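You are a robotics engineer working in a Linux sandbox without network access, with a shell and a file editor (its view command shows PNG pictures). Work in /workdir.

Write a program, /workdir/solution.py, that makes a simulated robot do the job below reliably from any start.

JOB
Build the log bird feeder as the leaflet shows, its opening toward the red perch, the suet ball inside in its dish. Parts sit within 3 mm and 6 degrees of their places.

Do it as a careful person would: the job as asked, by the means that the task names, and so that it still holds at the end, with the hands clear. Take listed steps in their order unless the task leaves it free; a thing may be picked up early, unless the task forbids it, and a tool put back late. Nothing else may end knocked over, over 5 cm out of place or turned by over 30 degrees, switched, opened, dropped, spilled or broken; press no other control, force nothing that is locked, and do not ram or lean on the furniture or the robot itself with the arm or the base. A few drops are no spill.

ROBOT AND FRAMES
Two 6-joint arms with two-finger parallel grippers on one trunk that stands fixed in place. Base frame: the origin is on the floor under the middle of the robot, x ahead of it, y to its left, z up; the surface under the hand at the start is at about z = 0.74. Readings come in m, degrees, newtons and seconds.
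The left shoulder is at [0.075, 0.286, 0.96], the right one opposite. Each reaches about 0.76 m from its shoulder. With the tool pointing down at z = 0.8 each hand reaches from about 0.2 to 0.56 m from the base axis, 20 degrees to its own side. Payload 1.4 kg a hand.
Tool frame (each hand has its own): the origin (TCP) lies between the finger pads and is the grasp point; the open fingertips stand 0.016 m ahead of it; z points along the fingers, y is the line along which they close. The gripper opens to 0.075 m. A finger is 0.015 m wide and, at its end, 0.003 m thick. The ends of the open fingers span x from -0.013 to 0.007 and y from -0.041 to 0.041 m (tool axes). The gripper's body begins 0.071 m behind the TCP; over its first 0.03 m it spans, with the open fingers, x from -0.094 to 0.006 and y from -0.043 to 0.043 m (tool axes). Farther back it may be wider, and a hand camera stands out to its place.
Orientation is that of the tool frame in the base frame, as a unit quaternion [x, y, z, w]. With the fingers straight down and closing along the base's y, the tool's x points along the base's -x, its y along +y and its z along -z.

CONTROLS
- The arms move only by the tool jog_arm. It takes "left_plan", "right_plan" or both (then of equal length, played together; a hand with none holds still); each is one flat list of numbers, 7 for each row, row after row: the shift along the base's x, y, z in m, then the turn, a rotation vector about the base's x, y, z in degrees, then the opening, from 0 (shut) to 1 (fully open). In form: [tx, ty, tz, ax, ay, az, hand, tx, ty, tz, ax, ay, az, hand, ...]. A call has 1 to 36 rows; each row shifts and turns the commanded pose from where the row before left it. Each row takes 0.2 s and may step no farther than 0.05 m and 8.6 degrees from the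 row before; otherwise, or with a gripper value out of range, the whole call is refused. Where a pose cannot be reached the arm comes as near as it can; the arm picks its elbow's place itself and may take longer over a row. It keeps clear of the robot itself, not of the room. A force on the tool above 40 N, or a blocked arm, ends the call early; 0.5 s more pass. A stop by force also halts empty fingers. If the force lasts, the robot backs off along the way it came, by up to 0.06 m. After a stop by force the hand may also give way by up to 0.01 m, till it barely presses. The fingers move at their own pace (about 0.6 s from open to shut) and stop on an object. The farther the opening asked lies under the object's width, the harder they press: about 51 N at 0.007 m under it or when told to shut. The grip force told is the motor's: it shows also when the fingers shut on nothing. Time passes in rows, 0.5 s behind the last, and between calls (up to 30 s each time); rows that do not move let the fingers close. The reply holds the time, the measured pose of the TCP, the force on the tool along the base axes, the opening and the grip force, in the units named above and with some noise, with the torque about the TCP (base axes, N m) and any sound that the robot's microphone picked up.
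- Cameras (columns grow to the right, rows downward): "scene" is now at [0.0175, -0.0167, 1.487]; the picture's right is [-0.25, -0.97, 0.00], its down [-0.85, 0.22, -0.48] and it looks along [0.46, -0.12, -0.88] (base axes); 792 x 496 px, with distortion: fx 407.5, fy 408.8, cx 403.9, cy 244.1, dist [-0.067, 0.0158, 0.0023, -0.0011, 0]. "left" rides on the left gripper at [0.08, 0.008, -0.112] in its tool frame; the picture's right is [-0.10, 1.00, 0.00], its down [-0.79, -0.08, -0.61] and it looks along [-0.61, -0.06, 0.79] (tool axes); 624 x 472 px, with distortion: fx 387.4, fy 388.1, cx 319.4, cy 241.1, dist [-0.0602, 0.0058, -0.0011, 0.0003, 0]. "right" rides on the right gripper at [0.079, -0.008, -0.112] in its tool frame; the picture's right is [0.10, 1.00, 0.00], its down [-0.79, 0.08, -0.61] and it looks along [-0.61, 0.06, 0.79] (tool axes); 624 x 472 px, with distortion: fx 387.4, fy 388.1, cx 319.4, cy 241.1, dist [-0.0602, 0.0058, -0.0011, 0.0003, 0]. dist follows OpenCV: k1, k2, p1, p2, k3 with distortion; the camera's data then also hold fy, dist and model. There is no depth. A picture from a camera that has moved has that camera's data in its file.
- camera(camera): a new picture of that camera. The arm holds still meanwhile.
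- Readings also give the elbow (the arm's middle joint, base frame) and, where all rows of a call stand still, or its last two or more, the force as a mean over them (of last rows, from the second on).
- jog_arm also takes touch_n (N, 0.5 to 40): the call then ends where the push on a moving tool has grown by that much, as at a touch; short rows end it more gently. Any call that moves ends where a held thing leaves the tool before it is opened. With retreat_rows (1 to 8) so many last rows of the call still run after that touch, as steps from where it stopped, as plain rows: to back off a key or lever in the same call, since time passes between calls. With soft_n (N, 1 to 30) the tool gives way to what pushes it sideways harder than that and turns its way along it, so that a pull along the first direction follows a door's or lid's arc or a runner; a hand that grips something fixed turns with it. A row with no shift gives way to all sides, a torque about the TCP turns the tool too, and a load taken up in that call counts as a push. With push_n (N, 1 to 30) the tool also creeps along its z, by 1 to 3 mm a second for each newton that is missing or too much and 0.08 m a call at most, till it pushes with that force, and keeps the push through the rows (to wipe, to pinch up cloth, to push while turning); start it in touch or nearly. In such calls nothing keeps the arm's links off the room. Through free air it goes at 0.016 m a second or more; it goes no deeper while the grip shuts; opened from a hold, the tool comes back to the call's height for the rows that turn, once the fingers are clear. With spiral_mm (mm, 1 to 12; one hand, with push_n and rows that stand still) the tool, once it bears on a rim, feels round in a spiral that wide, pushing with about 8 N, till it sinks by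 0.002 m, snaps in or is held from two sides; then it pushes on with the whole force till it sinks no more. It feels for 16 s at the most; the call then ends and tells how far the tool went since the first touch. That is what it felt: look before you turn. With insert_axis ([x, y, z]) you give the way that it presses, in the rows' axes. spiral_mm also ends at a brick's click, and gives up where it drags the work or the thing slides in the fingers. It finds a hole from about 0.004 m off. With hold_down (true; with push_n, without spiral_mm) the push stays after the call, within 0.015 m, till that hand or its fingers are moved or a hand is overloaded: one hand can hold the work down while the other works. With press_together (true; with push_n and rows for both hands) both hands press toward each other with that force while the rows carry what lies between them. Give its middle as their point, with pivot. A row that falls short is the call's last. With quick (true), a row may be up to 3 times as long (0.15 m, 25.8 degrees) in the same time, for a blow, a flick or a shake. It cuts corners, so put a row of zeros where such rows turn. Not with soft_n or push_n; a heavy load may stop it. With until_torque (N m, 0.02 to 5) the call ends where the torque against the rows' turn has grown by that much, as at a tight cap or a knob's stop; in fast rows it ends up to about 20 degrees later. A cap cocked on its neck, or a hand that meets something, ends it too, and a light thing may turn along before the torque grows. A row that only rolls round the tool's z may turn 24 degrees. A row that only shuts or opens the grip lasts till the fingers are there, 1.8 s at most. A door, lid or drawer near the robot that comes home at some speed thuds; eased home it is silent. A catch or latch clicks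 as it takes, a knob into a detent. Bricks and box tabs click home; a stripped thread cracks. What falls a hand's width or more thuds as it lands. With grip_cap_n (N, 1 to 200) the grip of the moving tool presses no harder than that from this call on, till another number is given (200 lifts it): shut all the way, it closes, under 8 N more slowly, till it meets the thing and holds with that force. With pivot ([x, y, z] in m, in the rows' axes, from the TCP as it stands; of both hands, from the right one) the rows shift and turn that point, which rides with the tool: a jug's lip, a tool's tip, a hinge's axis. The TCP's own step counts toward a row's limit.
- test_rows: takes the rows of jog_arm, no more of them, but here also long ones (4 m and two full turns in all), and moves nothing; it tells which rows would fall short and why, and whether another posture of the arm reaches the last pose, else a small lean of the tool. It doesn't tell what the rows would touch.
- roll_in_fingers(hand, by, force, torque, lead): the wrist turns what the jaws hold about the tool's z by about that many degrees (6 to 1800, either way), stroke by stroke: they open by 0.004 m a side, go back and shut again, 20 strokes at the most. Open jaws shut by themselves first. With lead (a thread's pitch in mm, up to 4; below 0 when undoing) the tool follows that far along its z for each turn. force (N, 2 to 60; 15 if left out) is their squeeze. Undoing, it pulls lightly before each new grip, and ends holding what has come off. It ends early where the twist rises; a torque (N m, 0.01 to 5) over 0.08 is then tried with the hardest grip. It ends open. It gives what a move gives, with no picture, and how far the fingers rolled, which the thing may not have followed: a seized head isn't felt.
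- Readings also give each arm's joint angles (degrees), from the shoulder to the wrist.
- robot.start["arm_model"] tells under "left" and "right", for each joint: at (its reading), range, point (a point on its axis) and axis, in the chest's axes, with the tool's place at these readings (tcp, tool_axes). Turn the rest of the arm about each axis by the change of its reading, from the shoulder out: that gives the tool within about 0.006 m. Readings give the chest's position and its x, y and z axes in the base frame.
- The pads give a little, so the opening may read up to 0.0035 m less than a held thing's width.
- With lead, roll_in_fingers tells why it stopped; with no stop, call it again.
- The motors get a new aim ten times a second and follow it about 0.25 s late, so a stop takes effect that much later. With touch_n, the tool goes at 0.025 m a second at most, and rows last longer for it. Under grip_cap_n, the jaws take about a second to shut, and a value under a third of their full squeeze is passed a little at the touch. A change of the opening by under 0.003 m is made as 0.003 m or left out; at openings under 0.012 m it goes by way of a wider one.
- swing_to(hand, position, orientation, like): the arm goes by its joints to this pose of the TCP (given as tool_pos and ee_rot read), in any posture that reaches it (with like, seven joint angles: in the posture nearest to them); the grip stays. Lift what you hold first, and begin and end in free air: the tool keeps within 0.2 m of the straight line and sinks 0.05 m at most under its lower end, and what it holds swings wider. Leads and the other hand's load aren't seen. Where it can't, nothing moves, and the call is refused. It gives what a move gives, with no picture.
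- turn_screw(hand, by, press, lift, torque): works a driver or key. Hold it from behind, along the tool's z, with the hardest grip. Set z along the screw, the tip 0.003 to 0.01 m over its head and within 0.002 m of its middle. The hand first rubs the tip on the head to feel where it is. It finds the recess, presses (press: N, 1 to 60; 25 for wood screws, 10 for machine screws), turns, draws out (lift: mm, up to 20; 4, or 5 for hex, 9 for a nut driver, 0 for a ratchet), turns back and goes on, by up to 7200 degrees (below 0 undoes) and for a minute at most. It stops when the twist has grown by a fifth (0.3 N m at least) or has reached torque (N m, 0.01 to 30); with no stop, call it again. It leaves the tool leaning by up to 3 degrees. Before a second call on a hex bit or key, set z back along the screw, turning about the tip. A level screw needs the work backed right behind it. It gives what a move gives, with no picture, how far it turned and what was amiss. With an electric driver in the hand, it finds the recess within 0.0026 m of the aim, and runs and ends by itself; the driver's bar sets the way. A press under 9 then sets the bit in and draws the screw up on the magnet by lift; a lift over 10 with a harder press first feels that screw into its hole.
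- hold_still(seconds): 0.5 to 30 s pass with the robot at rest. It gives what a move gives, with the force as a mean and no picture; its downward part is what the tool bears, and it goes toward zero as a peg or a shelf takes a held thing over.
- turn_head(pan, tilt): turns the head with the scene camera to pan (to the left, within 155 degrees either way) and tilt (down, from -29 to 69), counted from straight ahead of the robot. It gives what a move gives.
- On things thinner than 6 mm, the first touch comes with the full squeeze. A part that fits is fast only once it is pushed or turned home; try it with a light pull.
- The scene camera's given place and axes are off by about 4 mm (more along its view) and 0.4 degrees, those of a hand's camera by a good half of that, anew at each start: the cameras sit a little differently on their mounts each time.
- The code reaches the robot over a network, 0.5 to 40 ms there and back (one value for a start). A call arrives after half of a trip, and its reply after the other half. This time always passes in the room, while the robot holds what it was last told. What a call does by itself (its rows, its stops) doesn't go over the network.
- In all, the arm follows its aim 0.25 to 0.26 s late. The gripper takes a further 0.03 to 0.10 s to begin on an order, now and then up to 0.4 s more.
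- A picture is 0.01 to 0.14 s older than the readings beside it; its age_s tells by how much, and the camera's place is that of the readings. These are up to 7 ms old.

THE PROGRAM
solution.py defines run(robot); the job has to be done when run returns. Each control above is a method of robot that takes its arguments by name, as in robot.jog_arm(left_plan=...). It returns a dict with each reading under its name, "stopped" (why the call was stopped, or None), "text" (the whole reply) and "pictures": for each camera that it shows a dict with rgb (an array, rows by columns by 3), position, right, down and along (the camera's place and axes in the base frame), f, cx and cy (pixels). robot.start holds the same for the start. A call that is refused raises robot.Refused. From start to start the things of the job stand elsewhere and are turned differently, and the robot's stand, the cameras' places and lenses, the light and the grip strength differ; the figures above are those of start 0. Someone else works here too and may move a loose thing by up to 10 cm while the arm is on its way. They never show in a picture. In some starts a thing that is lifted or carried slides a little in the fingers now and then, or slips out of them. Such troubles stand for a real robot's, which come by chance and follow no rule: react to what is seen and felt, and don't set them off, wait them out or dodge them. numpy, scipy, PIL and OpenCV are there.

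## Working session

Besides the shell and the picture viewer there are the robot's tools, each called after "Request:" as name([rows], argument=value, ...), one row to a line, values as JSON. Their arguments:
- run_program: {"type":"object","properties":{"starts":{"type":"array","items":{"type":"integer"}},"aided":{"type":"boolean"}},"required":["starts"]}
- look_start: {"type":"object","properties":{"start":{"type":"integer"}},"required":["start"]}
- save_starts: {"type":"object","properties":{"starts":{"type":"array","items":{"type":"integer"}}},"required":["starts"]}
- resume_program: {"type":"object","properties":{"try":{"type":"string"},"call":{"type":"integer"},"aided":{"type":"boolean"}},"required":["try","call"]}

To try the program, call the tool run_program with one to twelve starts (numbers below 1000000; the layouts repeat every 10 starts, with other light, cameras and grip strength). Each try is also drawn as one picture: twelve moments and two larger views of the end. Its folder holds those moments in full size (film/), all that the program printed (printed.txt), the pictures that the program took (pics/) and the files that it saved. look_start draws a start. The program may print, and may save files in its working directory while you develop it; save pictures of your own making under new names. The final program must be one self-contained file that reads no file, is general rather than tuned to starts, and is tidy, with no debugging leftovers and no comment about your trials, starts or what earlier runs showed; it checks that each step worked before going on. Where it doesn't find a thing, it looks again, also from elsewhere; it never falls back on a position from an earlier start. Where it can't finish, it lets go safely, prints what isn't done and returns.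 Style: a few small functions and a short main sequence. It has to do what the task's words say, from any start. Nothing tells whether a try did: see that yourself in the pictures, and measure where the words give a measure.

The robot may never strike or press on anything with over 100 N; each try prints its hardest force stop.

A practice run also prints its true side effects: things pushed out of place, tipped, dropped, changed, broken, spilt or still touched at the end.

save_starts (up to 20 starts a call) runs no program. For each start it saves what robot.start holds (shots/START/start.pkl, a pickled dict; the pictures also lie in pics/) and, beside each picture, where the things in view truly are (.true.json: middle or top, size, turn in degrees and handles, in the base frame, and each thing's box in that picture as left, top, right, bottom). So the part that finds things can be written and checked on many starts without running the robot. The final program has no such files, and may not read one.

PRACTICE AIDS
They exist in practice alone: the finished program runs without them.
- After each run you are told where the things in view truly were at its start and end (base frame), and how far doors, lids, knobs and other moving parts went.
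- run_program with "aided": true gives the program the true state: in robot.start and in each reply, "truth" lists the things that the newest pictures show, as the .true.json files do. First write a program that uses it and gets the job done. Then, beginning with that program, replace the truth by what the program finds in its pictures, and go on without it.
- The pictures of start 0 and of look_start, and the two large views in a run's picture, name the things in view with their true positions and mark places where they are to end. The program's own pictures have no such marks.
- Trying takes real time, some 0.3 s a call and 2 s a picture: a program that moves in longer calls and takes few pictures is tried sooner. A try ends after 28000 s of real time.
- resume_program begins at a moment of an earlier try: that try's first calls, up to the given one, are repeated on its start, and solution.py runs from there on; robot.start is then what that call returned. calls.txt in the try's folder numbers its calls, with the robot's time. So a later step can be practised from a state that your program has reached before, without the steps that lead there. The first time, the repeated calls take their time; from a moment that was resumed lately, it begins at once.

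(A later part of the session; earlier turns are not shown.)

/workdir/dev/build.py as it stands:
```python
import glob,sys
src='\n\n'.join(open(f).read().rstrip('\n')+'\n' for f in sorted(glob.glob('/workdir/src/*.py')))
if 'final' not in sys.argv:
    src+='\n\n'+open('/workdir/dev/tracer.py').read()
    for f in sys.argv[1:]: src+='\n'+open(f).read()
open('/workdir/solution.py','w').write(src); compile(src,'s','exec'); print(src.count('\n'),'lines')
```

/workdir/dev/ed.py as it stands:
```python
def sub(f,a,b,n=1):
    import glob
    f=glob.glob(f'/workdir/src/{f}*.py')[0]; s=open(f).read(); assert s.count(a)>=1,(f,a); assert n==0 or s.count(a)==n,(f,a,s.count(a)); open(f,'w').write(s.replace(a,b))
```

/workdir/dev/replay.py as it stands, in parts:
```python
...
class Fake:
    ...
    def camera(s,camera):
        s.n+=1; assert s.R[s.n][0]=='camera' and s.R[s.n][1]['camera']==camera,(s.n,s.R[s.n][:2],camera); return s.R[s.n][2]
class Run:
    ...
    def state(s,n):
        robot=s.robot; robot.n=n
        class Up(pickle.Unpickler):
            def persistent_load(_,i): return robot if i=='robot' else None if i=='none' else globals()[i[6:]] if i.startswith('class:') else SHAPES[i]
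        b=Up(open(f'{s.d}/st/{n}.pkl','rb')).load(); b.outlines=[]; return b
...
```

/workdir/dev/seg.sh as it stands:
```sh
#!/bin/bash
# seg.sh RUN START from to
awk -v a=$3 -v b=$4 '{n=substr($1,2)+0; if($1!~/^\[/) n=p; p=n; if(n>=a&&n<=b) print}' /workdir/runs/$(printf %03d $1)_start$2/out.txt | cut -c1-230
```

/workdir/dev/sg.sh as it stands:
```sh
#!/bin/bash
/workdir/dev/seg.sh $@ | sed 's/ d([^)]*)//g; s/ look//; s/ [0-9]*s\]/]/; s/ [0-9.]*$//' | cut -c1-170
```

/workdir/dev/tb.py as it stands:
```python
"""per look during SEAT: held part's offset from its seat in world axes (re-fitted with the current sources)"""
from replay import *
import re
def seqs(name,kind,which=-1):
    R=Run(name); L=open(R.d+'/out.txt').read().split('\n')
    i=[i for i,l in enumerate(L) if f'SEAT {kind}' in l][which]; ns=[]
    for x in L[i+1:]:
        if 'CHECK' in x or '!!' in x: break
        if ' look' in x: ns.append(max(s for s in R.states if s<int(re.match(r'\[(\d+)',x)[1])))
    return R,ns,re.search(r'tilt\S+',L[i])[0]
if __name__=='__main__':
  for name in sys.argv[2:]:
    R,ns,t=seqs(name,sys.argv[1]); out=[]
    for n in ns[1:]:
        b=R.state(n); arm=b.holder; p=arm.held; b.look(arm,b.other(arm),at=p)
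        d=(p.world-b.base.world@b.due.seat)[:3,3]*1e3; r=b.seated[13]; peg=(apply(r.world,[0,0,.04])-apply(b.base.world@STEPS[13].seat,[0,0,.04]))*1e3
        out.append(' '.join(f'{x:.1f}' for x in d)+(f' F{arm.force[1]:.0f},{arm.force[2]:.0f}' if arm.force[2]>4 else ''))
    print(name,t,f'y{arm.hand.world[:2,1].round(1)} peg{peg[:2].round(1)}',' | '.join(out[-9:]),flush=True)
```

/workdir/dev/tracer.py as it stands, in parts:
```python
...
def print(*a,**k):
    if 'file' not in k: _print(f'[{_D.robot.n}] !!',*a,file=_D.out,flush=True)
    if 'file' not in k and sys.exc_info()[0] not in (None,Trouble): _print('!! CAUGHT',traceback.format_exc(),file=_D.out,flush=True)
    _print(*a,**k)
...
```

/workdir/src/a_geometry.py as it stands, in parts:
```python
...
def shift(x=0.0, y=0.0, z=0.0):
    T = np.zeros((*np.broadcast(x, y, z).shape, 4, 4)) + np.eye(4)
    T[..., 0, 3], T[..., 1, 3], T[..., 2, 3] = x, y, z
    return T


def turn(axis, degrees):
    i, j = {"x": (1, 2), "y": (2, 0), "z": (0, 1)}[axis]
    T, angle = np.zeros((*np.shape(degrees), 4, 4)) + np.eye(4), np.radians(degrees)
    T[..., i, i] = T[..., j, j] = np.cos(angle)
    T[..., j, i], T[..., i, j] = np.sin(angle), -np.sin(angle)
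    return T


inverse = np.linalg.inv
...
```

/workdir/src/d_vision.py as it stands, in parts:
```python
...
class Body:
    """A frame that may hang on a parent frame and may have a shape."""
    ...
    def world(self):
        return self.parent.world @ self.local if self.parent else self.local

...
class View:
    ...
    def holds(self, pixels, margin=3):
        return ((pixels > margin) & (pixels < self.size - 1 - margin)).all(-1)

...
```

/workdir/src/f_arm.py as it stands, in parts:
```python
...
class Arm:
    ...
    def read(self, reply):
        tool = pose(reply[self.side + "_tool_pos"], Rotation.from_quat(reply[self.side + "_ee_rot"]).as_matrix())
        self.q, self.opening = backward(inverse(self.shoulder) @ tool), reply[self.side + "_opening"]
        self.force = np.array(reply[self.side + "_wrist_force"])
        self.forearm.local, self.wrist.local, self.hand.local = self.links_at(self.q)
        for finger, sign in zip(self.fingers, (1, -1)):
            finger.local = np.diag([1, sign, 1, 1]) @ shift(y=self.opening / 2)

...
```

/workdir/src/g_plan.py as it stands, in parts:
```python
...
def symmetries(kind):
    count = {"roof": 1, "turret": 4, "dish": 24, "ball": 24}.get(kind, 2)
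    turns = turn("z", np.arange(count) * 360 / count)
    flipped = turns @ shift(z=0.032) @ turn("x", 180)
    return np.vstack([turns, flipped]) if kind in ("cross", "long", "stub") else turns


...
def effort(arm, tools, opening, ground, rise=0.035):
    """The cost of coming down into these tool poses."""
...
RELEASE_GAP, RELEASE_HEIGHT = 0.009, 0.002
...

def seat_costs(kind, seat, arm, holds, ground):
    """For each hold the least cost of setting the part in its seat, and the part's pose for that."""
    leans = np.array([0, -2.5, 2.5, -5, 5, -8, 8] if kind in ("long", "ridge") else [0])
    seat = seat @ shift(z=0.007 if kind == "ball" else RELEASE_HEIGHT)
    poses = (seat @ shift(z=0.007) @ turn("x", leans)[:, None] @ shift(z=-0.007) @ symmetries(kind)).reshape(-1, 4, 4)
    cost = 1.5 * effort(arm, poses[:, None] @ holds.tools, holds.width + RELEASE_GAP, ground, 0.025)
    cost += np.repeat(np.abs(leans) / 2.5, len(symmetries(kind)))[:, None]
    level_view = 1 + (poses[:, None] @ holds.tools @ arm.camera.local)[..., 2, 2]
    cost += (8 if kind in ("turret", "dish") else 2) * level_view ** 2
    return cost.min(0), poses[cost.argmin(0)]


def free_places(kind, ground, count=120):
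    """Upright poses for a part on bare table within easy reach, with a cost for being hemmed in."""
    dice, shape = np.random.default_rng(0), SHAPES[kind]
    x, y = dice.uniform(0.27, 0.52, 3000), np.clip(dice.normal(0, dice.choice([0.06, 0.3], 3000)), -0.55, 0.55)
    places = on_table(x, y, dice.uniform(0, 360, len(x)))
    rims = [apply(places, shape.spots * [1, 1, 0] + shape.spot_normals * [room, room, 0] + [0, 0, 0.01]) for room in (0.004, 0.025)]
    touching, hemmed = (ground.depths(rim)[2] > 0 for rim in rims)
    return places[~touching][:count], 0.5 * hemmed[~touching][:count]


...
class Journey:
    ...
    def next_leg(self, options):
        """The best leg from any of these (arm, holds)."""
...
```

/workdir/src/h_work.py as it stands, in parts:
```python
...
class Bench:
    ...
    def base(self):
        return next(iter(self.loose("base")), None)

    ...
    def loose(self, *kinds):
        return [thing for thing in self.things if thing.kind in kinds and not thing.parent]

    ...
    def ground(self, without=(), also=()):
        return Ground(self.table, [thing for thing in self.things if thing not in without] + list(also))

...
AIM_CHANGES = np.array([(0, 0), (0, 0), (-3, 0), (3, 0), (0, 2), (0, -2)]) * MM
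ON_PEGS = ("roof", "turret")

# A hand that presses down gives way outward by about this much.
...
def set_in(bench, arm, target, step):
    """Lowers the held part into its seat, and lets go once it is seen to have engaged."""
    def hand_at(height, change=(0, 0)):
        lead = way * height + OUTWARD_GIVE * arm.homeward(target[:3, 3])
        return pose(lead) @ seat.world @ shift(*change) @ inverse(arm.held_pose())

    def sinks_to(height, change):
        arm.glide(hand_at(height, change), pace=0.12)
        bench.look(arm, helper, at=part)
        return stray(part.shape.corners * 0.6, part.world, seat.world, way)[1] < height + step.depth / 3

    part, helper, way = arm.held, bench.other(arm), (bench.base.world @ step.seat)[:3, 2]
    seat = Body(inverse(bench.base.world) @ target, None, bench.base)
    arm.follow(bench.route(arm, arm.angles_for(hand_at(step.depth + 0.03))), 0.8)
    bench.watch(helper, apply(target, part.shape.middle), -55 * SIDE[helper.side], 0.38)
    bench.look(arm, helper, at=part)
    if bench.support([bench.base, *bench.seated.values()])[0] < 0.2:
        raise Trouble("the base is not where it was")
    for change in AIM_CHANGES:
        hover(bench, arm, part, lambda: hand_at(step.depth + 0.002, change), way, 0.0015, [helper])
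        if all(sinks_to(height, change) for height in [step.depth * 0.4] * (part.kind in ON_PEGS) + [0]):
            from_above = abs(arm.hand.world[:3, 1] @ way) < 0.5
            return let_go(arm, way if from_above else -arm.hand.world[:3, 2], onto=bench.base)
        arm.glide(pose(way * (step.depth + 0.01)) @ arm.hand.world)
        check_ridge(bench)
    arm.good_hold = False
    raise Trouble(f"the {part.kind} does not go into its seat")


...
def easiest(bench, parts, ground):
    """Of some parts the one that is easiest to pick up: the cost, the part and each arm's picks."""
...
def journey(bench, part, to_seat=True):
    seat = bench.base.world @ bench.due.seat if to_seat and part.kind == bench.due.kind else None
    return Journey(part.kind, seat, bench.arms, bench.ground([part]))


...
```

```bash
cd /workdir/dev; export OMP_NUM_THREADS=1; cat > e.py <<'EOF'
from ed import sub
s=open('/workdir/src/g_plan.py').read()
a=s.index('def seat_costs('); b=s.index('def free_places(')
sub('g',s[a:b],'''def seat_costs(kind, seat, arm, holds, ground):
    """For each hold the least cost of setting the part in its seat, and the part's pose for that.

    The camera should look down on the house, and the fingers should centre the turret along the ridge."""
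    leans = np.array([0, -2.5, 2.5, -5, 5, -8, 8] if kind in ("long", "ridge") else [0])
    seat = seat @ shift(z=0.007 if kind == "ball" else RELEASE_HEIGHT)
    poses = (seat @ shift(z=0.007) @ turn("x", leans)[:, None] @ shift(z=-0.007) @ symmetries(kind)).reshape(-1, 4, 4)
    tools = poses[:, None] @ holds.tools
    cost = 1.5 * effort(arm, tools, holds.width + RELEASE_GAP, ground, 0.025)
    cost += np.repeat(np.abs(leans) / 2.5, len(symmetries(kind)))[:, None]
    cost += (8 if kind in ("turret", "dish") else 2) * (1 + (tools @ arm.camera.local)[..., 2, 2]) ** 2
    cost += 10 * (kind == "turret") * (tools[..., :3, 1] @ seat[:3, 1]) ** 2
    return cost.min(0), poses[cost.argmin(0)]


''')
sub('h','''way, 0.0015, [helper])
        if all(sinks_to(height, change) for height in [step.depth * 0.4] * (part.kind in ON_PEGS) + [0]):''','''way, 0.0015, [helper], 0.005 * on_pegs)
        if all(sinks_to(height, change) for height in [step.depth * 0.4] * on_pegs + [0]):''')
sub('h','''    seat = Body(inverse(bench.base.world) @ target, None, bench.base)
''','''    seat, on_pegs = Body(inverse(bench.base.world) @ target, None, bench.base), part.kind in ("roof", "turret")
''')
sub('h','''ON_PEGS = ("roof", "turret")
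''','')
EOF
python e.py; cat > t.py <<'EOF'
from replay import *
import re
def desc(T): return f"tilt{math.degrees(math.acos(np.clip(-T[2,2],-1,1))):.0f} y{T[:2,1].round(1)}"
for s in range(4000,4011):
    R=Run(f'27_{s}'); L=open(R.d+'/out.txt').read().split('\n'); n=int(re.match(r'\[(\d+)',next(l for l in L if 'STEP 16' in l))[1])
    b=R.state(n); p=b.loose('turret')[0]; txt=f'{s} {p.world[:2,3]}'
    for _ in range(4):
        leg=journey(b,p).next_leg(easiest(b,[p],b.ground())[2]); txt+=f' pick {leg.arm.side[0]} {desc(p.world@leg.hold.approach)} > {leg.action} c{leg.cost:.1f} {desc(leg.target@leg.hold.tools)}'
        if leg.action!='table': break
        p.local=leg.target; txt+=f'{leg.target[:2,3]}'
    print(txt,flush=True)
EOF
python t.py; cat x2.py
```

```text
4000 [ 0.73 -0.54] pick r tilt63 y[0.8 0.7] > table c8.0 tilt63 y[0.6 0.8][0.42 0.05] pick r tilt11 y[-0.8  0.6] > seat c1.4 tilt11 y[0. 1.]
4001 [ 0.33 -0.01] pick r tilt13 y[-0.6  0.8] > seat c1.6 tilt13 y[0. 1.]
4002 [ 0.71 -0.27] pick r tilt48 y[0.6 0.8] > table c6.5 tilt48 y[-1.  -0.1][0.27 0.05] pick l tilt28 y[1.  0.1] > seat c3.9 tilt28 y[0. 1.]
4003 [ 0.31 -0.34] pick r tilt11 y[-0.8  0.6] > seat c1.5 tilt11 y[0. 1.]
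4004 [ 0.35 -0.38] pick r tilt17 y[-0.5  0.8] > seat c1.9 tilt17 y[-0.  1.]
4005 [ 0.62 -0.62] pick r tilt38 y[0.6 0.8] > table c4.2 tilt38 y[0.7 0.7][0.34 0.01] pick r tilt12 y[0.7 0.7] > seat c1.8 tilt12 y[-0.  1.]
4006 [ 0.66 -0.49] pick r tilt33 y[0.3 1. ] > seat c4.7 tilt33 y[-0.  1.]
4007 [ 0.28 -0.01] pick r tilt12 y[-1.   0.2] > seat c1.5 tilt12 y[0. 1.]
4008 [ 0.54 -0.5 ] pick r tilt15 y[-0.7  0.7] > seat c1.8 tilt15 y[-0.  1.]
4009 [0.28 0.05] pick r tilt12 y[-1.  -0.1] > seat c1.5 tilt12 y[-0.  1.]
4010 [ 0.73 -0.54] pick r tilt59 y[0.8 0.6] > table c7.8 tilt59 y[-0.8 -0.6][0.34 0.09] pick r tilt11 y[-0.6  0.8] > seat c1.4 tilt11 y[0. 1.]
"""practice only: the program itself lets parts fall now and then, and takes the hardest part first"""
_dice=np.random.default_rng(); _P_DROP=0.35; _MAX_STEP=17
def dev_run(robot):
    jog=robot.jog_arm
    def jog_arm(**k):
        for side in SIDE:
            if side+'_plan' in k:
                p=np.array(k[side+'_plan']).reshape(-1,7); o=robot.last[side+'_opening']
                if _D.armed and _D.part.kind!='dish' and p[-1,6]==0 and o>.004 and len(p)>=7 and length(p[:,:3].sum(0))>.1 and robot.n>_D.quiet and _dice.random()<_P_DROP:
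                    n=_dice.integers(3,len(p)); p=np.vstack([p[:n+1],np.zeros((2,7))]); p[n:n+2,6]=min(1,(o+.008)/.075); _D.quiet=robot.n+45
                    r=jog(**{side+'_plan':p.ravel().tolist()}); P('DEVDROP at',_i(np.array(r[side+'_tool_pos'])*1e3))
                    return dict(r,stopped='dev drop')
        return jog(**k)
    robot.jog_arm=jog_arm; _D.quiet=0; _D.armed=False
    global walled_in_later
    old=walled_in_later
    def walled_in_later(b):
        far=[p for p in b.loose('roof') if p.world[0,3]>.68]
        _D.armed=not far
        return far[0] if far else old(b)
    _run(robot)
```

```bash
cd /workdir/dev; python build.py
```

```text
1994 lines
```

Request:
run_program(starts=[5000,5001,5002,5003,5004,5005,5006,5007,5008,5009,5013,5019], aided=false)

```text
start 5000: the program ran to its end; ended at 1730 s after 854 calls; force stops 0; side effects: none; picture: runs/028_start5000/film.png
truly, at the start (base frame, m): pale cross log middle [0.647, -0.247, 0.756], turned -61.0 degrees; pale cross log middle [0.335, -0.08, 0.756], turned 2.0 degrees; pale cross log middle [0.389, 0.029, 0.756], turned -17.0 degrees; pale cross log middle [0.503, 0.221, 0.756], turned 2.0 degrees; long log middle [0.504, -0.393, 0.756], turned 11.0 degrees; long log middle [0.246, -0.298, 0.756], turned -100.0 degrees; long log middle [0.384, -0.454, 0.756], turned -6.0 degrees; corner stub middle [0.496, -0.58, 0.756], turned 37.0 degrees; corner stub middle [0.41, -0.555, 0.756], turned 118.0 degrees; pale gable middle [0.571, 0.071, 0.764], turned -81.0 degrees; pale gable middle [0.675, 0.045, 0.764], turned -91.0 degrees; dark ridge beam middle [0.525, -0.502, 0.762], turned 0.0 degrees; shingle roof panel middle [0.352, 0.196, 0.75],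 turned -78.0 degrees; shingle roof panel middle [0.554, -0.671, 0.75], turned -178.0 degrees; red bell turret middle [0.724, -0.537, 0.773], turned 122.0 degrees; green feed dish middle [0.65, -0.097, 0.75], turned -168.0 degrees
truly, at the end (base frame, m): pale cross log middle [0.505, -0.135, 0.789], turned 0.0 degrees; pale cross log middle [0.504, -0.265, 0.789], turned 0.0 degrees; pale cross log middle [0.505, -0.135, 0.825], turned 0.0 degrees; pale cross log middle [0.504, -0.265, 0.825], turned 180.0 degrees; long log middle [0.55, -0.201, 0.843], turned -90.0 degrees; long log middle [0.459, -0.2, 0.843], turned -90.0 degrees; long log middle [0.549, -0.2, 0.807], turned 90.0 degrees; corner stub middle [0.459, -0.136, 0.807], turned -90.0 degrees; pale gable middle [0.504, -0.136, 0.869], turned 0.0 degrees; pale gable middle [0.504, -0.265, 0.869], turned 0.0 degrees; dark ridge beam middle [0.504, -0.2, 0.9], turned 90.0 degrees; shingle roof panel middle [0.558, -0.201, 0.882], turned 90.0 degrees; shingle roof panel middle [0.449, -0.2, 0.882], turned -90.0 degrees; red bell turret middle [0.504, -0.201, 0.941], turned -90.0 degrees
Trouble: the ball is not where it was
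Trouble: the ball is not where it was
Trouble: the ball is not where it was
Trouble: the long has slipped out of the fingers
Trouble: the turret is not where it was
Trouble: the turret does not sit right
Trouble: the turret is not to be seen
Trouble: the turret is not to be seen
Trouble: the turret is not where it was

start 5001: the program ran to its end; ended at 1208 s after 595 calls; force stops 0; side effects: none; picture: runs/028_start5001/film.png
truly, at the start (base frame, m): pale cross log middle [0.47, -0.042, 0.756], turned -6.0 degrees; pale cross log middle [0.467, 0.004, 0.756], turned 0.0 degrees; pale cross log middle [0.341, 0.066, 0.756], turned -17.0 degrees; pale cross log middle [0.494, 0.082, 0.756], turned -32.0 degrees; long log middle [0.486, -0.356, 0.756], turned 1.0 degrees; long log middle [0.497, -0.395, 0.756], turned 2.0 degrees; long log middle [0.439, -0.437, 0.756], turned 179.0 degrees; corner stub middle [0.399, -0.546, 0.756], turned -52.0 degrees; corner stub middle [0.662, -0.576, 0.756], turned 163.0 degrees; pale gable middle [0.616, 0.089, 0.764], turned -93.0 degrees; pale gable middle [0.752, 0.127, 0.764], turned -6.0 degrees; dark ridge beam middle [0.453, -0.48, 0.762], turned 3.0 degrees; shingle roof panel middle [0.548, 0.268, 0.75], turned 153.0 degrees; shingle roof panel middle [0.572, -0.682, 0.75], turned -165.0 degrees; red bell turret middle [0.649, -0.329, 0.773], turned -79.0 degrees; green feed dish middle [0.655, -0.034, 0.75], turned -78.0 degrees
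truly, at the end (base frame, m): pale cross log middle [0.505, -0.266, 0.789], turned 0.0 degrees; pale cross log middle [0.505, -0.265, 0.825], turned 0.0 degrees; pale cross log middle [0.506, -0.135, 0.825], turned 0.0 degrees; pale cross log middle [0.505, -0.135, 0.789], turned 0.0 degrees; long log middle [0.461, -0.2, 0.843], turned 90.0 degrees; long log middle [0.551, -0.2, 0.843], turned -90.0 degrees; long log middle [0.551, -0.2, 0.807], turned -90.0 degrees; corner stub middle [0.46, -0.135, 0.807], turned 88.0 degrees; pale gable middle [0.506, -0.265, 0.869], turned -1.0 degrees; pale gable middle [0.506, -0.135, 0.869], turned -1.0 degrees; dark ridge beam middle [0.505, -0.2, 0.9], turned -90.0 degrees; shingle roof panel middle [0.56, -0.201, 0.882], turned 90.0 degrees; shingle roof panel middle [0.451, -0.199, 0.882], turned -90.0 degrees; red bell turret middle [0.505, -0.199, 0.941], turned -90.0 degrees; green fir sign middle [0.358, 0.872, 0.77], turned -90.0 degrees
Trouble: the ball has slipped out of the fingers

start 5002: the program ran to its end; ended at 1163 s after 606 calls; force stops 0; side effects: none; picture: runs/028_start5002/film.png
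truly, at the start (base frame, m): pale cross log middle [0.362, -0.057, 0.756], turned -109.0 degrees; pale cross log middle [0.453, 0.165, 0.756], turned 8.0 degrees; pale cross log middle [0.402, 0.547, 0.756], turned -14.0 degrees; pale cross log middle [0.267, 0.232, 0.756], turned 133.0 degrees; long log middle [0.537, -0.147, 0.756], turned 1.0 degrees; long log middle [0.525, -0.186, 0.756], turned -2.0 degrees; long log middle [0.466, -0.54, 0.756], turned -171.0 degrees; corner stub middle [0.247, -0.251, 0.756], turned 153.0 degrees; corner stub middle [0.263, -0.1, 0.756], turned 90.0 degrees; pale gable middle [0.588, 0.303, 0.764], turned -96.0 degrees; pale gable middle [0.501, 0.307, 0.764], turned 124.0 degrees; dark ridge beam middle [0.543, -0.247, 0.762], turned 6.0 degrees; shingle roof panel middle [0.513, 0.434, 0.75], turned 0.0 degrees; shingle roof panel middle [0.464, -0.428, 0.75], turned -173.0 degrees; red bell turret middle [0.708, -0.267, 0.773], turned -37.0 degrees; green feed dish middle [0.622, 0.167, 0.75], turned 100.0 degrees
truly, at the end (base frame, m): pale cross log middle [0.506, 0.066, 0.789], turned 0.0 degrees; pale cross log middle [0.506, -0.064, 0.789], turned 0.0 degrees; pale cross log middle [0.507, 0.067, 0.825], turned 0.0 degrees; pale cross log middle [0.507, -0.063, 0.825], turned 0.0 degrees; corner stub middle [0.461, -0.064, 0.807], turned 90.0 degrees; corner stub middle [0.461, 0.066, 0.807], turned 90.0 degrees; pale gable middle [0.506, -0.063, 0.869], turned 179.0 degrees; pale gable middle [0.507, 0.067, 0.869], turned 179.0 degrees; dark ridge beam middle [0.507, 0.002, 0.9], turned 90.0 degrees; shingle roof panel middle [0.562, 0.0, 0.882], turned 90.0 degrees; shingle roof panel middle [0.452,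 0.003, 0.882], turned -90.0 degrees; red bell turret middle [0.508, 0.002, 0.941], turned 179.0 degrees

start 5003: the program ran to its end; ended at 1673 s after 835 calls; force stops 0; side effects: none; picture: runs/028_start5003/film.png
truly, at the start (base frame, m): pale cross log middle [0.315, -0.173, 0.756], turned -144.0 degrees; pale cross log middle [0.503, -0.04, 0.756], turned -6.0 degrees; pale cross log middle [0.45, 0.055, 0.756], turned -14.0 degrees; pale cross log middle [0.465, 0.105, 0.756], turned 0.0 degrees; long log middle [0.317, -0.46, 0.756], turned 6.0 degrees; long log middle [0.514, -0.382, 0.756], turned 12.0 degrees; long log middle [0.691, -0.562, 0.756], turned 108.0 degrees; corner stub middle [0.404, -0.54, 0.756], turned -8.0 degrees; corner stub middle [0.541, -0.607, 0.756], turned -142.0 degrees; pale gable middle [0.601, 0.304, 0.764], turned 0.0 degrees; pale gable middle [0.637, 0.043, 0.764], turned 153.0 degrees; dark ridge beam middle [0.515, -0.5, 0.762], turned 0.0 degrees; shingle roof panel middle [0.502, 0.2, 0.75], turned 11.0 degrees; shingle roof panel middle [0.382, -0.668, 0.75], turned 149.0 degrees; red bell turret middle [0.309, -0.336, 0.773], turned 141.0 degrees; green feed dish middle [0.642, -0.221, 0.75], turned 154.0 degrees
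truly, at the end (base frame, m): pale cross log middle [0.503, -0.265, 0.825], turned 178.0 degrees; pale cross log middle [0.506, -0.135, 0.789], turned 0.0 degrees; pale cross log middle [0.504, -0.265, 0.789], turned -1.0 degrees; pale cross log middle [0.507, -0.135, 0.825], turned -2.0 degrees; long log middle [0.55, -0.201, 0.843], turned -92.0 degrees; long log middle [0.55, -0.201, 0.807], turned 89.0 degrees; long log middle [0.46, -0.198, 0.843], turned -92.0 degrees; corner stub middle [0.461, -0.134, 0.807], turned 88.0 degrees; corner stub middle [0.459, -0.264, 0.807], turned -91.0 degrees; pale gable middle [0.508, -0.135, 0.869], turned -2.0 degrees; pale gable middle [0.502, -0.264, 0.869], turned -2.0 degrees; dark ridge beam middle [0.405, 0.049, 0.762], turned 127.0 degrees; shingle roof panel middle [0.502, 0.2, 0.75], turned 11.0 degrees; shingle roof panel middle [0.382, -0.668, 0.75], turned 149.0 degrees; red bell turret middle [0.309, -0.336, 0.773], turned 141.0 degrees; green feed dish middle [0.504, -0.199, 0.772], turned 150.0 degrees
Trouble: the cross has slipped out of the fingers
Trouble: the long has slipped out of the fingers
Trouble: the ridge does not sit right
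Trouble: the long is not where it was
Trouble: the long is not where it was
Trouble: the long is not to be seen
Trouble: the long is not to be seen
Trouble: the long is not to be seen
Trouble: the long is not to be seen
Trouble: the long is not to be seen
Trouble: the long is not to be seen
Trouble: the long is not to be seen
Trouble: the long is not to be seen
Trouble: the long is not to be seen
Trouble: the long is not to be seen
Trouble: the long is not where it was
Trouble: the long is not where it was
Not done: long, ridge, roof, roof, turret

start 5004: the program ran to its end; ended at 1303 s after 661 calls; force stops 0; side effects: none; picture: runs/028_start5004/film.png
truly, at the start (base frame, m): pale cross log middle [0.436, -0.011, 0.756], turned 26.0 degrees; pale cross log middle [0.405, 0.115, 0.756], turned 4.0 degrees; pale cross log middle [0.44, 0.064, 0.756], turned 1.0 degrees; pale cross log middle [0.707, 0.138, 0.756], turned -6.0 degrees; long log middle [0.521, -0.351, 0.756], turned 11.0 degrees; long log middle [0.5, -0.407, 0.756], turned 0.0 degrees; long log middle [0.476, -0.452, 0.756], turned -6.0 degrees; corner stub middle [0.46, -0.518, 0.756], turned 97.0 degrees; corner stub middle [0.54, -0.559, 0.756], turned 167.0 degrees; pale gable middle [0.598, -0.001, 0.764], turned -115.0 degrees; pale gable middle [0.549, 0.328, 0.764], turned 21.0 degrees; dark ridge beam middle [0.718, -0.449, 0.762], turned 6.0 degrees; shingle roof panel middle [0.52, 0.235, 0.75], turned 0.0 degrees; shingle roof panel middle [0.606, -0.66, 0.75], turned -170.0 degrees; red bell turret middle [0.632, -0.171, 0.773], turned -116.0 degrees; green feed dish middle [0.368, -0.139, 0.75], turned 14.0 degrees
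truly, at the end (base frame, m): pale cross log middle [0.505, -0.265, 0.789], turned -1.0 degrees; pale cross log middle [0.506, -0.136, 0.789], turned 0.0 degrees; pale cross log middle [0.505, -0.135, 0.825], turned 0.0 degrees; pale cross log middle [0.505, -0.265, 0.825], turned 0.0 degrees; long log middle [0.46, -0.2, 0.843], turned 90.0 degrees; long log middle [0.55, -0.2, 0.843], turned 90.0 degrees; long log middle [0.55, -0.2, 0.807], turned -90.0 degrees; corner stub middle [0.46, -0.135, 0.807], turned 90.0 degrees; pale gable middle [0.505, -0.135, 0.869], turned 180.0 degrees; pale gable middle [0.505, -0.265, 0.869], turned 0.0 degrees; dark ridge beam middle [0.506, -0.2, 0.9], turned 90.0 degrees; shingle roof panel middle [0.56, -0.2, 0.882], turned 90.0 degrees; shingle roof panel middle [0.45, -0.2, 0.882], turned -90.0 degrees; red bell turret middle [0.505, -0.2, 0.941], turned 180.0 degrees
Trouble: the long is not where it was

start 5005: the program ran to its end; ended at 1228 s after 611 calls; force stops 0; side effects: none; picture: runs/028_start5005/film.png
truly, at the start (base frame, m): pale cross log middle [0.477, -0.091, 0.756], turned 7.0 degrees; pale cross log middle [0.429, -0.012, 0.756], turned -2.0 degrees; pale cross log middle [0.487, 0.107, 0.756], turned -178.0 degrees; pale cross log middle [0.445, 0.052, 0.756], turned 11.0 degrees; long log middle [0.463, -0.396, 0.756], turned -2.0 degrees; long log middle [0.506, -0.44, 0.756], turned -2.0 degrees; long log middle [0.541, -0.49, 0.756], turned 0.0 degrees; corner stub middle [0.664, -0.687, 0.756], turned 47.0 degrees; corner stub middle [0.657, -0.329, 0.756], turned 44.0 degrees; pale gable middle [0.577, -0.004, 0.764], turned -92.0 degrees; pale gable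 middle [0.676, -0.037, 0.764], turned 85.0 degrees; dark ridge beam middle [0.474, -0.549, 0.762], turned 2.0 degrees; shingle roof panel middle [0.535, 0.231, 0.75], turned -20.0 degrees; shingle roof panel middle [0.421, -0.706, 0.75], turned -51.0 degrees; red bell turret middle [0.608, -0.618, 0.773], turned -34.0 degrees; green feed dish middle [0.351, -0.21, 0.75], turned 88.0 degrees
truly, at the end (base frame, m): pale cross log middle [0.504, -0.184, 0.825], turned 0.0 degrees; pale cross log middle [0.503, -0.315, 0.825], turned -1.0 degrees; pale cross log middle [0.505, -0.315, 0.789], turned 180.0 degrees; pale cross log middle [0.505, -0.185, 0.789], turned 0.0 degrees; long log middle [0.458, -0.249, 0.843], turned -90.0 degrees; long log middle [0.548, -0.25, 0.843], turned -90.0 degrees; long log middle [0.549, -0.25, 0.807], turned 90.0 degrees; corner stub middle [0.459, -0.185, 0.807], turned 90.0 degrees; pale gable middle [0.504, -0.185, 0.869], turned -1.0 degrees; pale gable middle [0.504, -0.315, 0.869], turned -1.0 degrees; dark ridge beam middle [0.504, -0.25, 0.9], turned 90.0 degrees; shingle roof panel middle [0.559, -0.251, 0.882], turned 90.0 degrees; shingle roof panel middle [0.449, -0.248, 0.882], turned -90.0 degrees; red bell turret middle [0.504, -0.25, 0.941], turned -90.0 degrees
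Trouble: the long has slipped out of the fingers

start 5006: the program ran to its end; ended at 1290 s after 639 calls; force stops 1, the hardest at 41 N; side effects: none; picture: runs/028_start5006/film.png
truly, at the start (base frame, m): pale cross log middle [0.398, -0.106, 0.756], turned 176.0 degrees; pale cross log middle [0.429, -0.059, 0.756], turned -7.0 degrees; pale cross log middle [0.256, -0.023, 0.756], turned -2.0 degrees; pale cross log middle [0.464, 0.014, 0.756], turned -159.0 degrees; long log middle [0.314, -0.576, 0.756], turned 100.0 degrees; long log middle [0.475, -0.462, 0.756], turned -2.0 degrees; long log middle [0.5, -0.5, 0.756], turned -1.0 degrees; corner stub middle [0.519, -0.579, 0.756], turned 19.0 degrees; corner stub middle [0.652, -0.433, 0.756], turned -58.0 degrees; pale gable middle [0.588, -0.011, 0.764], turned -91.0 degrees; pale gable middle [0.753, 0.006, 0.764], turned 1.0 degrees; dark ridge beam middle [0.522, -0.534, 0.762], turned 0.0 degrees; shingle roof panel middle [0.444, 0.222, 0.75], turned 147.0 degrees; shingle roof panel middle [0.545, -0.694, 0.75], turned -173.0 degrees; red bell turret middle [0.659, -0.495, 0.773], turned 74.0 degrees; green feed dish middle [0.649, -0.145, 0.75], turned -15.0 degrees
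truly, at the end (base frame, m): pale cross log middle [0.505, -0.185, 0.789], turned -180.0 degrees; pale cross log middle [0.504, -0.185, 0.825], turned 0.0 degrees; pale cross log middle [0.505, -0.315, 0.825], turned 0.0 degrees; pale cross log middle [0.505, -0.315, 0.789], turned 180.0 degrees; long log middle [0.459, -0.251, 0.843], turned 90.0 degrees; long log middle [0.55, -0.25, 0.807], turned 90.0 degrees; long log middle [0.549, -0.25, 0.843], turned 90.0 degrees; corner stub middle [0.459, -0.185, 0.807], turned 90.0 degrees; pale gable middle [0.504, -0.186, 0.869], turned 0.0 degrees; pale gable middle [0.505, -0.316, 0.869], turned -180.0 degrees; dark ridge beam middle [0.504, -0.25, 0.9], turned 90.0 degrees; shingle roof panel middle [0.559, -0.251, 0.882], turned 91.0 degrees; shingle roof panel middle [0.45, -0.251, 0.882], turned -89.0 degrees; red bell turret middle [0.504, -0.25, 0.941], turned 90.0 degrees
Trouble: the left arm stopped in row 1 (left hand): the force on the tool passed its limit at 41 N (the readings are from after the stop); the commanded pose is now the measured one

start 5007: the program ran to its end; ended at 1302 s after 692 calls; force stops 0; side effects: none; picture: runs/028_start5007/film.png
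truly, at the start (base frame, m): pale cross log middle [0.464, -0.038, 0.756], turned 176.0 degrees; pale cross log middle [0.453, 0.005, 0.756], turned 4.0 degrees; pale cross log middle [0.376, 0.06, 0.756], turned -10.0 degrees; pale cross log middle [0.521, 0.115, 0.756], turned -2.0 degrees; long log middle [0.509, -0.355, 0.756], turned 178.0 degrees; long log middle [0.298, -0.435, 0.756], turned -108.0 degrees; long log middle [0.442, -0.431, 0.756], turned -24.0 degrees; corner stub middle [0.593, -0.44, 0.756], turned -176.0 degrees; corner stub middle [0.412, -0.584, 0.756], turned -164.0 degrees; pale gable middle [0.773, 0.122, 0.764], turned 121.0 degrees; pale gable middle [0.663, 0.114, 0.764], turned -75.0 degrees; dark ridge beam middle [0.517, -0.509, 0.762], turned 4.0 degrees; shingle roof panel middle [0.481, 0.258, 0.75], turned 22.0 degrees; shingle roof panel middle [0.564, -0.693, 0.75], turned 161.0 degrees; red bell turret middle [0.656, -0.191, 0.773], turned 168.0 degrees; green feed dish middle [0.66, -0.03, 0.75], turned 108.0 degrees
truly, at the end (base frame, m): pale cross log middle [0.505, -0.135, 0.789], turned 180.0 degrees; pale cross log middle [0.504, -0.266, 0.789], turned 0.0 degrees; pale cross log middle [0.505, -0.135, 0.825], turned 0.0 degrees; pale cross log middle [0.504, -0.265, 0.825], turned 0.0 degrees; long log middle [0.46, -0.2, 0.843], turned -90.0 degrees; long log middle [0.549, -0.2, 0.807], turned -90.0 degrees; long log middle [0.55, -0.2, 0.843], turned -90.0 degrees; corner stub middle [0.459, -0.266, 0.807], turned 90.0 degrees; corner stub middle [0.46, -0.135, 0.807], turned -89.0 degrees; pale gable middle [0.505, -0.265, 0.869], turned 180.0 degrees; pale gable middle [0.505, -0.135, 0.869], turned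 0.0 degrees; dark ridge beam middle [0.505, -0.2, 0.9], turned 90.0 degrees; shingle roof panel middle [0.56, -0.2, 0.882], turned 90.0 degrees; shingle roof panel middle [0.45, -0.2, 0.882], turned -90.0 degrees; red bell turret middle [0.505, -0.2, 0.941], turned 179.0 degrees

start 5008: the program ran to its end; ended at 1143 s after 580 calls; force stops 0; side effects: none; picture: runs/028_start5008/film.png
truly, at the start (base frame, m): pale cross log middle [0.393, 0.007, 0.756], turned 0.0 degrees; pale cross log middle [0.465, 0.055, 0.756], turned -2.0 degrees; pale cross log middle [0.454, 0.107, 0.756], turned 6.0 degrees; pale cross log middle [0.408, 0.175, 0.756], turned -9.0 degrees; long log middle [0.655, -0.263, 0.756], turned 79.0 degrees; long log middle [0.465, -0.322, 0.756], turned -14.0 degrees; long log middle [0.53, -0.388, 0.756], turned -6.0 degrees; corner stub middle [0.45, -0.534, 0.756], turned -136.0 degrees; corner stub middle [0.328, -0.336, 0.756], turned 92.0 degrees; pale gable middle [0.594, 0.14, 0.764], turned -97.0 degrees; pale gable middle [0.739, 0.219, 0.764], turned -91.0 degrees; dark ridge beam middle [0.536, -0.445, 0.762], turned -2.0 degrees; shingle roof panel middle [0.47, 0.321, 0.75], turned 8.0 degrees; shingle roof panel middle [0.66, -0.627, 0.75], turned 171.0 degrees; red bell turret middle [0.527, -0.504, 0.773], turned -43.0 degrees; green feed dish middle [0.609, 0.016, 0.75], turned 72.0 degrees
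truly, at the end (base frame, m): pale cross log middle [0.505, -0.086, 0.789], turned 0.0 degrees; pale cross log middle [0.505, -0.216, 0.789], turned 0.0 degrees; pale cross log middle [0.505, -0.086, 0.825], turned 0.0 degrees; pale cross log middle [0.505, -0.216, 0.825], turned 0.0 degrees; long log middle [0.46, -0.151, 0.843], turned -90.0 degrees; long log middle [0.55, -0.151, 0.843], turned -90.0 degrees; long log middle [0.55, -0.151, 0.807], turned 90.0 degrees; corner stub middle [0.459, -0.086, 0.807], turned -90.0 degrees; pale gable middle [0.505, -0.086, 0.869], turned 0.0 degrees; pale gable middle [0.505, -0.216, 0.869], turned 0.0 degrees; dark ridge beam middle [0.505, -0.151, 0.9], turned 90.0 degrees; shingle roof panel middle [0.56, -0.152, 0.882], turned 90.0 degrees; shingle roof panel middle [0.45, -0.15, 0.882], turned -90.0 degrees; red bell turret middle [0.505, -0.15, 0.941], turned 0.0 degrees

start 5009: the program ran to its end; ended at 1345 s after 683 calls; force stops 0; side effects: none; picture: runs/028_start5009/film.png
truly, at the start (base frame, m): pale cross log middle [0.43, 0.004, 0.756], turned 1.0 degrees; pale cross log middle [0.351, -0.097, 0.756], turned -66.0 degrees; pale cross log middle [0.445, 0.11, 0.756], turned -3.0 degrees; pale cross log middle [0.404, 0.165, 0.756], turned -9.0 degrees; long log middle [0.438, -0.307, 0.756], turned -2.0 degrees; long log middle [0.41, -0.523, 0.756], turned -126.0 degrees; long log middle [0.542, -0.398, 0.756], turned -10.0 degrees; corner stub middle [0.559, -0.503, 0.756], turned -176.0 degrees; corner stub middle [0.658, -0.264, 0.756], turned 57.0 degrees; pale gable middle [0.471, 0.045, 0.764], turned 177.0 degrees; pale gable middle [0.632, 0.151, 0.764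], turned 2.0 degrees; dark ridge beam middle [0.519, -0.346, 0.762], turned -2.0 degrees; shingle roof panel middle [0.496, 0.32, 0.75], turned -39.0 degrees; shingle roof panel middle [0.735, -0.604, 0.75], turned -144.0 degrees; red bell turret middle [0.635, -0.115, 0.773], turned -99.0 degrees; green feed dish middle [0.658, 0.013, 0.75], turned -102.0 degrees
truly, at the end (base frame, m): pale cross log middle [0.506, -0.084, 0.825], turned 0.0 degrees; pale cross log middle [0.505, -0.085, 0.789], turned -180.0 degrees; pale cross log middle [0.506, -0.214, 0.825], turned 0.0 degrees; pale cross log middle [0.505, -0.215, 0.789], turned 0.0 degrees; long log middle [0.462, -0.149, 0.843], turned 90.0 degrees; long log middle [0.551, -0.149, 0.807], turned -90.0 degrees; long log middle [0.552, -0.149, 0.843], turned 90.0 degrees; corner stub middle [0.461, -0.084, 0.807], turned -90.0 degrees; pale gable middle [0.507, -0.084, 0.869], turned 180.0 degrees; pale gable middle [0.507, -0.214, 0.869], turned 180.0 degrees; dark ridge beam middle [0.507, -0.149, 0.9], turned -90.0 degrees; shingle roof panel middle [0.562, -0.148, 0.882], turned 90.0 degrees; shingle roof panel middle [0.452, -0.148, 0.882], turned -90.0 degrees; red bell turret middle [0.507, -0.148, 0.941], turned -90.0 degrees
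Trouble: the dish is not where it was
Trouble: the left arm stopped in row 5 (left hand): the held thing left the tool; the commanded pose is now the measured one
Trouble: the dish has slipped out of the fingers

start 5013: the program ran to its end; ended at 1214 s after 608 calls; force stops 0; side effects: none; picture: runs/028_start5013/film.png
truly, at the start (base frame, m): pale cross log middle [0.315, -0.173, 0.756], turned -144.0 degrees; pale cross log middle [0.503, -0.04, 0.756], turned -6.0 degrees; pale cross log middle [0.45, 0.055, 0.756], turned -14.0 degrees; pale cross log middle [0.465, 0.105, 0.756], turned 0.0 degrees; long log middle [0.317, -0.46, 0.756], turned 6.0 degrees; long log middle [0.514, -0.382, 0.756], turned 12.0 degrees; long log middle [0.691, -0.562, 0.756], turned 108.0 degrees; corner stub middle [0.404, -0.54, 0.756], turned -8.0 degrees; corner stub middle [0.541, -0.607, 0.756], turned -142.0 degrees; pale gable middle [0.601, 0.304, 0.764], turned 0.0 degrees; pale gable middle [0.637, 0.043, 0.764], turned 153.0 degrees; dark ridge beam middle [0.515, -0.5, 0.762], turned 0.0 degrees; shingle roof panel middle [0.502, 0.2, 0.75], turned 11.0 degrees; shingle roof panel middle [0.382, -0.668, 0.75], turned 149.0 degrees; red bell turret middle [0.309, -0.336, 0.773], turned 141.0 degrees; green feed dish middle [0.642, -0.221, 0.75], turned 154.0 degrees
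truly, at the end (base frame, m): pale cross log middle [0.505, -0.135, 0.789], turned 180.0 degrees; pale cross log middle [0.505, -0.265, 0.789], turned 0.0 degrees; pale cross log middle [0.505, -0.265, 0.825], turned 0.0 degrees; pale cross log middle [0.505, -0.135, 0.825], turned 0.0 degrees; long log middle [0.55, -0.2, 0.843], turned -90.0 degrees; long log middle [0.55, -0.2, 0.807], turned 90.0 degrees; long log middle [0.46, -0.2, 0.843], turned -90.0 degrees; corner stub middle [0.46, -0.135, 0.807], turned 90.0 degrees; pale gable middle [0.505, -0.135, 0.869], turned 0.0 degrees; pale gable middle [0.505, -0.265, 0.869], turned 0.0 degrees; dark ridge beam middle [0.505, -0.2, 0.9], turned -90.0 degrees; shingle roof panel middle [0.56, -0.2, 0.882], turned 90.0 degrees; shingle roof panel middle [0.45, -0.201, 0.882], turned -90.0 degrees; red bell turret middle [0.504, -0.201, 0.941], turned 90.0 degrees
Trouble: the cross has slipped out of the fingers

start 5019: the program ran to its end; ended at 1410 s after 716 calls; force stops 0; side effects: none; picture: runs/028_start5019/film.png
truly, at the start (base frame, m): pale cross log middle [0.43, 0.004, 0.756], turned 1.0 degrees; pale cross log middle [0.351, -0.097, 0.756], turned -66.0 degrees; pale cross log middle [0.445, 0.11, 0.756], turned -3.0 degrees; pale cross log middle [0.404, 0.165, 0.756], turned -9.0 degrees; long log middle [0.438, -0.307, 0.756], turned -2.0 degrees; long log middle [0.411, -0.523, 0.756], turned -126.0 degrees; long log middle [0.542, -0.397, 0.756], turned -10.0 degrees; corner stub middle [0.559, -0.503, 0.756], turned -175.0 degrees; corner stub middle [0.658, -0.263, 0.756], turned 57.0 degrees; pale gable middle [0.471, 0.046, 0.764], turned 177.0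 degrees; pale gable middle [0.632, 0.152, 0.764], turned 2.0 degrees; dark ridge beam middle [0.519, -0.346, 0.762], turned -2.0 degrees; shingle roof panel middle [0.496, 0.32, 0.75], turned -39.0 degrees; shingle roof panel middle [0.735, -0.604, 0.75], turned -144.0 degrees; red bell turret middle [0.635, -0.115, 0.773], turned -99.0 degrees; green feed dish middle [0.658, 0.013, 0.75], turned -102.0 degrees
truly, at the end (base frame, m): pale cross log middle [0.506, -0.086, 0.789], turned 0.0 degrees; pale cross log middle [0.505, -0.216, 0.825], turned 179.0 degrees; pale cross log middle [0.506, -0.215, 0.789], turned -1.0 degrees; pale cross log middle [0.506, -0.087, 0.825], turned 0.0 degrees; long log middle [0.55, -0.152, 0.843], turned -90.0 degrees; long log middle [0.55, -0.151, 0.807], turned 90.0 degrees; long log middle [0.46, -0.151, 0.843], turned 90.0 degrees; corner stub middle [0.46, -0.086, 0.807], turned -90.0 degrees; pale gable middle [0.506, -0.087, 0.869], turned 179.0 degrees; pale gable middle [0.505, -0.217, 0.869], turned 0.0 degrees; dark ridge beam middle [0.506, -0.152, 0.9], turned -90.0 degrees; shingle roof panel middle [0.561, -0.152, 0.882], turned 90.0 degrees; shingle roof panel middle [0.451, -0.151, 0.882], turned -90.0 degrees; red bell turret middle [0.506, -0.152, 0.941], turned -91.0 degrees
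Trouble: the dish has slipped out of the fingers
Trouble: the cross is not where it was
Trouble: the long has slipped out of the fingers
Trouble: the right arm stopped in row 24 (right hand): the arm was blocked; the commanded pose is now the measured one
```

```bash
cd /workdir/dev; cp -r ../src ../bak/src028; n=$(grep -m1 "ridge does not" ../runs/028_start5003/out.txt | sed 's/\[\([0-9]*\).*/\1/'); echo $n; ./sg.sh 28 5003 $((n-62)) $((n+32)) | sed 's/np.float64//g' | cut -c1-165
```

```text
565
[504]   seats 0:0.00/0 1:0.05/2 2:0.78/5 3:0.54/8 4:0.44/10 5:0.52/4 6:0.56/5 7:0.63/6 8:0.53/17 9:0.72/27 10:0.66/30 11:0.65/27
[504] survey True 19 gone [] new []
[504] === STEP 12 gable
[504] PICK gable right (361 -6 778) tilt4 lean-0 c0.5 at(17 0 30) w18 o38 mis0 q(49 42 94 41 4 89)
[507]   r sup.78 part.86/121 err(0.5 6.8 -46.9 -1.1 -0.8 0.4) F(0 1 2)
[509]   r sup.77 part.88/128 err(-1.5 -0.1 -44.8 0.5 -0.3 0.1) F(-0 -1 2)
[511]   r sup.75 part.77/147 err(-0.4 -0.7 -1.5 0.3 -0.1 -0.2) F(-0 -0 2)
[513]   shut 17.2 56.3 F(-1 -1 2)
[515]   r sup.66 part.69/127 pinch(0.0 0.1 -1.3 0.3 0.2 0.2) err(-0.4 -0.1 -0.2 -0.3 -0.3 -0.2) F(0 1 -3)
[515] SEAT gable right (481 -263 886) tilt4 lean0 q(5 42 67 63 -2 -5)
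[519]   rl sup.48/.61 part.50/122,.64/65 pinch(-0.0 0.1 -1.4 0.2 0.2 0.3) err(-3.7 1.3 46.0 0.4 0.6 0.5) F(-1 -0 1)
[522]   rl sup.48/.59 part.50/110,.58/64 pinch(-0.1 0.1 -1.2 0.2 0.2 0.3) err(1.1 -0.5 15.0 0.4 -0.6 -0.2) F(3 1 1)
[525]   rl sup.45/.59 part.48/111,.53/46 pinch(-0.1 0.1 -1.3 0.3 0.3 0.3) err(-0.1 -0.1 1.0 -0.0 -0.1 -0.0) F(5 0 2)
[527]   CHECK
[529]   rl sup.49/.58 part.60/129,.55/59 err(-0.4 -0.2 0.3 -0.1 0.1 0.0) F(-4 -0 -2)
[532]   seats 0:0.00/0 1:0.05/1 2:0.79/6 3:0.52/8 4:0.42/9 5:0.40/4 6:0.52/5 7:0.72/5 8:0.43/7 9:0.71/20 10:0.63/26 11:0.65/27 12:0.52/27
[532] survey True 19 gone [] new []
[532] === STEP 13 ridge
[532] PICK ridge right (497 -494 763) tilt4 lean-0 c1.0 at(4 0 16) w14 o30 mis0 q(-22 64 55 54 -0 21)
[534]   r sup.59 part.66/100 err(-1.6 7.0 -45.7 -0.0 0.1 0.3) F(0 -0 1)
[536]   r sup.58 part.62/111 err(-4.4 0.9 -45.6 0.2 -0.1 -0.3) F(-1 1 1)
[538]   r sup.43 part.44/118 err(-1.5 0.6 -0.2 -0.6 -0.1 -0.1) F(-1 1 1)
[540]   shut 13.4 58.2 F(7 -3 0)
[542]   r sup.47 part.48/87 pinch(-1.1 0.8 -0.1 -0.5 -0.4 0.4) err(-0.5 -0.8 -0.1 0.5 0.3 -0.4) F(2 -0 -2)
[542] SEAT ridge right (497 -201 904) tilt4 lean-1 q(17 42 63 70 3 73)
[546]   rl sup.55/.56 part.42/98,.56/69 pinch(-3.0 0.7 -5.1 -0.7 -0.1 0.3) err(2.4 1.9 53.3 0.5 0.4 -0.5) F(-4 -1 -2)
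[549]   rl sup.53/.56 part.44/98,.63/71 pinch(-2.8 0.7 -5.2 -0.7 -0.4 0.2) err(2.6 -0.8 15.9 -0.1 0.7 0.1) F(7 2 1)
[552]   rl sup.53/.56 part.44/98,.62/72 pinch(-3.0 0.7 -5.2 -0.7 -0.3 0.2) err(0.2 -1.3 18.1 -0.1 0.0 -0.0) F(6 2 0)
[555]   rl sup.54/.56 part.41/96,.59/67 pinch(-2.4 0.7 -4.8 -0.7 -0.2 0.4) err(-0.9 2.5 4.9 0.7 0.3 -0.2) F(-5 -1 -0)
[557]   CHECK
[559]   REFIT ridge (4.9 -0.2 0.6 -5.6 1.9 1.4)
[559]   rl sup.50/.53 part.46/112,.28/76 err(4.1 2.9 0.8 -5.9 1.6 0.4) F(-7 -1 -2)
[562]   REFIT ridge (-0.2 -3.5 0.2 -13.4 0.3 0.1)
[562]   rl sup.55/.58 part.67/133,.63/83 err(-1.1 -1.4 1.3 -15.1 0.1 0.1) F(5 -0 2)
[565]   REFIT ridge (-0.2 -3.5 0.5 -14.1 0.1 0.2)
[565]   rl sup.51/.57 part.66/131,.62/83 err(-1.1 -1.7 1.4 -15.8 0.1 0.4) F(4 -0 1)
[565] !! Trouble: the ridge does not sit right
[572]   seats 0:0.00/0 1:0.00/1 2:0.80/6 3:0.51/8 4:0.21/9 5:0.47/4 6:0.55/6 7:0.72/5 8:0.48/8 10:0.65/25 11:0.49/27 12:0.39/27
[572] survey False 18 gone ['long'] new [('ridge', '(615 -260 740)', (1.0))]
[574]   seats 0:0.06/0 1:0.02/1 2:0.79/5 3:0.46/7 5:0.34/4 6:0.54/6 7:0.75/5 8:0.34/9 10:0.67/25 11:0.52/29 12:0.41/26
[574] survey False 17 gone ['long'] new []
[576]   seats 0:0.00/0 1:0.04/2 2:0.57/10 3:0.35/11 5:0.41/4 6:0.46/5 7:0.42/8 8:0.27/10 10:0.62/28 11:0.48/26 12:0.44/28
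[576] survey False 17 gone ['ridge'] new [('ridge', '(613 -265 740)', (1.0))]
[578]   r sup.73 part.00/0 err(494.9 -197.1 741.3 -12.3 12.5 -89.4) F(0 -3 1)
[579]   r sup.73 part.00/0 err(494.9 -197.1 741.3 -12.3 12.5 -89.4) F(0 -3 1)
[579]   LOCATE long None 2s
[581]   r sup.35 part.00/0 err(494.9 -197.1 741.3 -12.3 12.5 -89.4) F(-7 -2 -3)
[583]   r sup.34 part.00/0 err(494.9 -197.1 741.3 -12.3 12.5 -89.4) F(2 2 1)
[584]   LOCATE long ('(559 -211 833)', 'up', '(-0.1 0.5 0.9)', 'propped') 4s
[585]   r sup.70 part.00/0 err(494.9 -197.1 741.3 -12.3 12.5 -89.4) F(-0 -3 1)
[586]   r sup.71 part.00/0 err(494.9 -197.1 741.3 -12.3 12.5 -89.4) F(-0 -3 1)
[586]   LOCATE long ('(522 195 755)', 'up', '(0.0 0.2 1.0)', 'propped') 3s
[588]   r sup.41 part.00/0 err(494.9 -197.1 741.3 -12.3 12.5 -89.4) F(-8 -1 -2)
[590]   r sup.32 part.00/0 err(494.9 -197.1 741.3 -12.3 12.5 -89.4) F(8 0 1)
[591]   LOCATE ridge ('(501 -198 900)', 'up', '(-0.0 0.3 1.0)', 'propped') 4s
[593]   r sup.50 part.00/0 err(494.9 -197.1 741.3 -12.3 12.5 -89.4) F(-7 -1 -1)
[595]   r sup.47 part.00/0 err(494.9 -197.1 741.3 -12.3 12.5 -89.4) F(0 -0 -2)
[596]   LOCATE ridge None 2s
```

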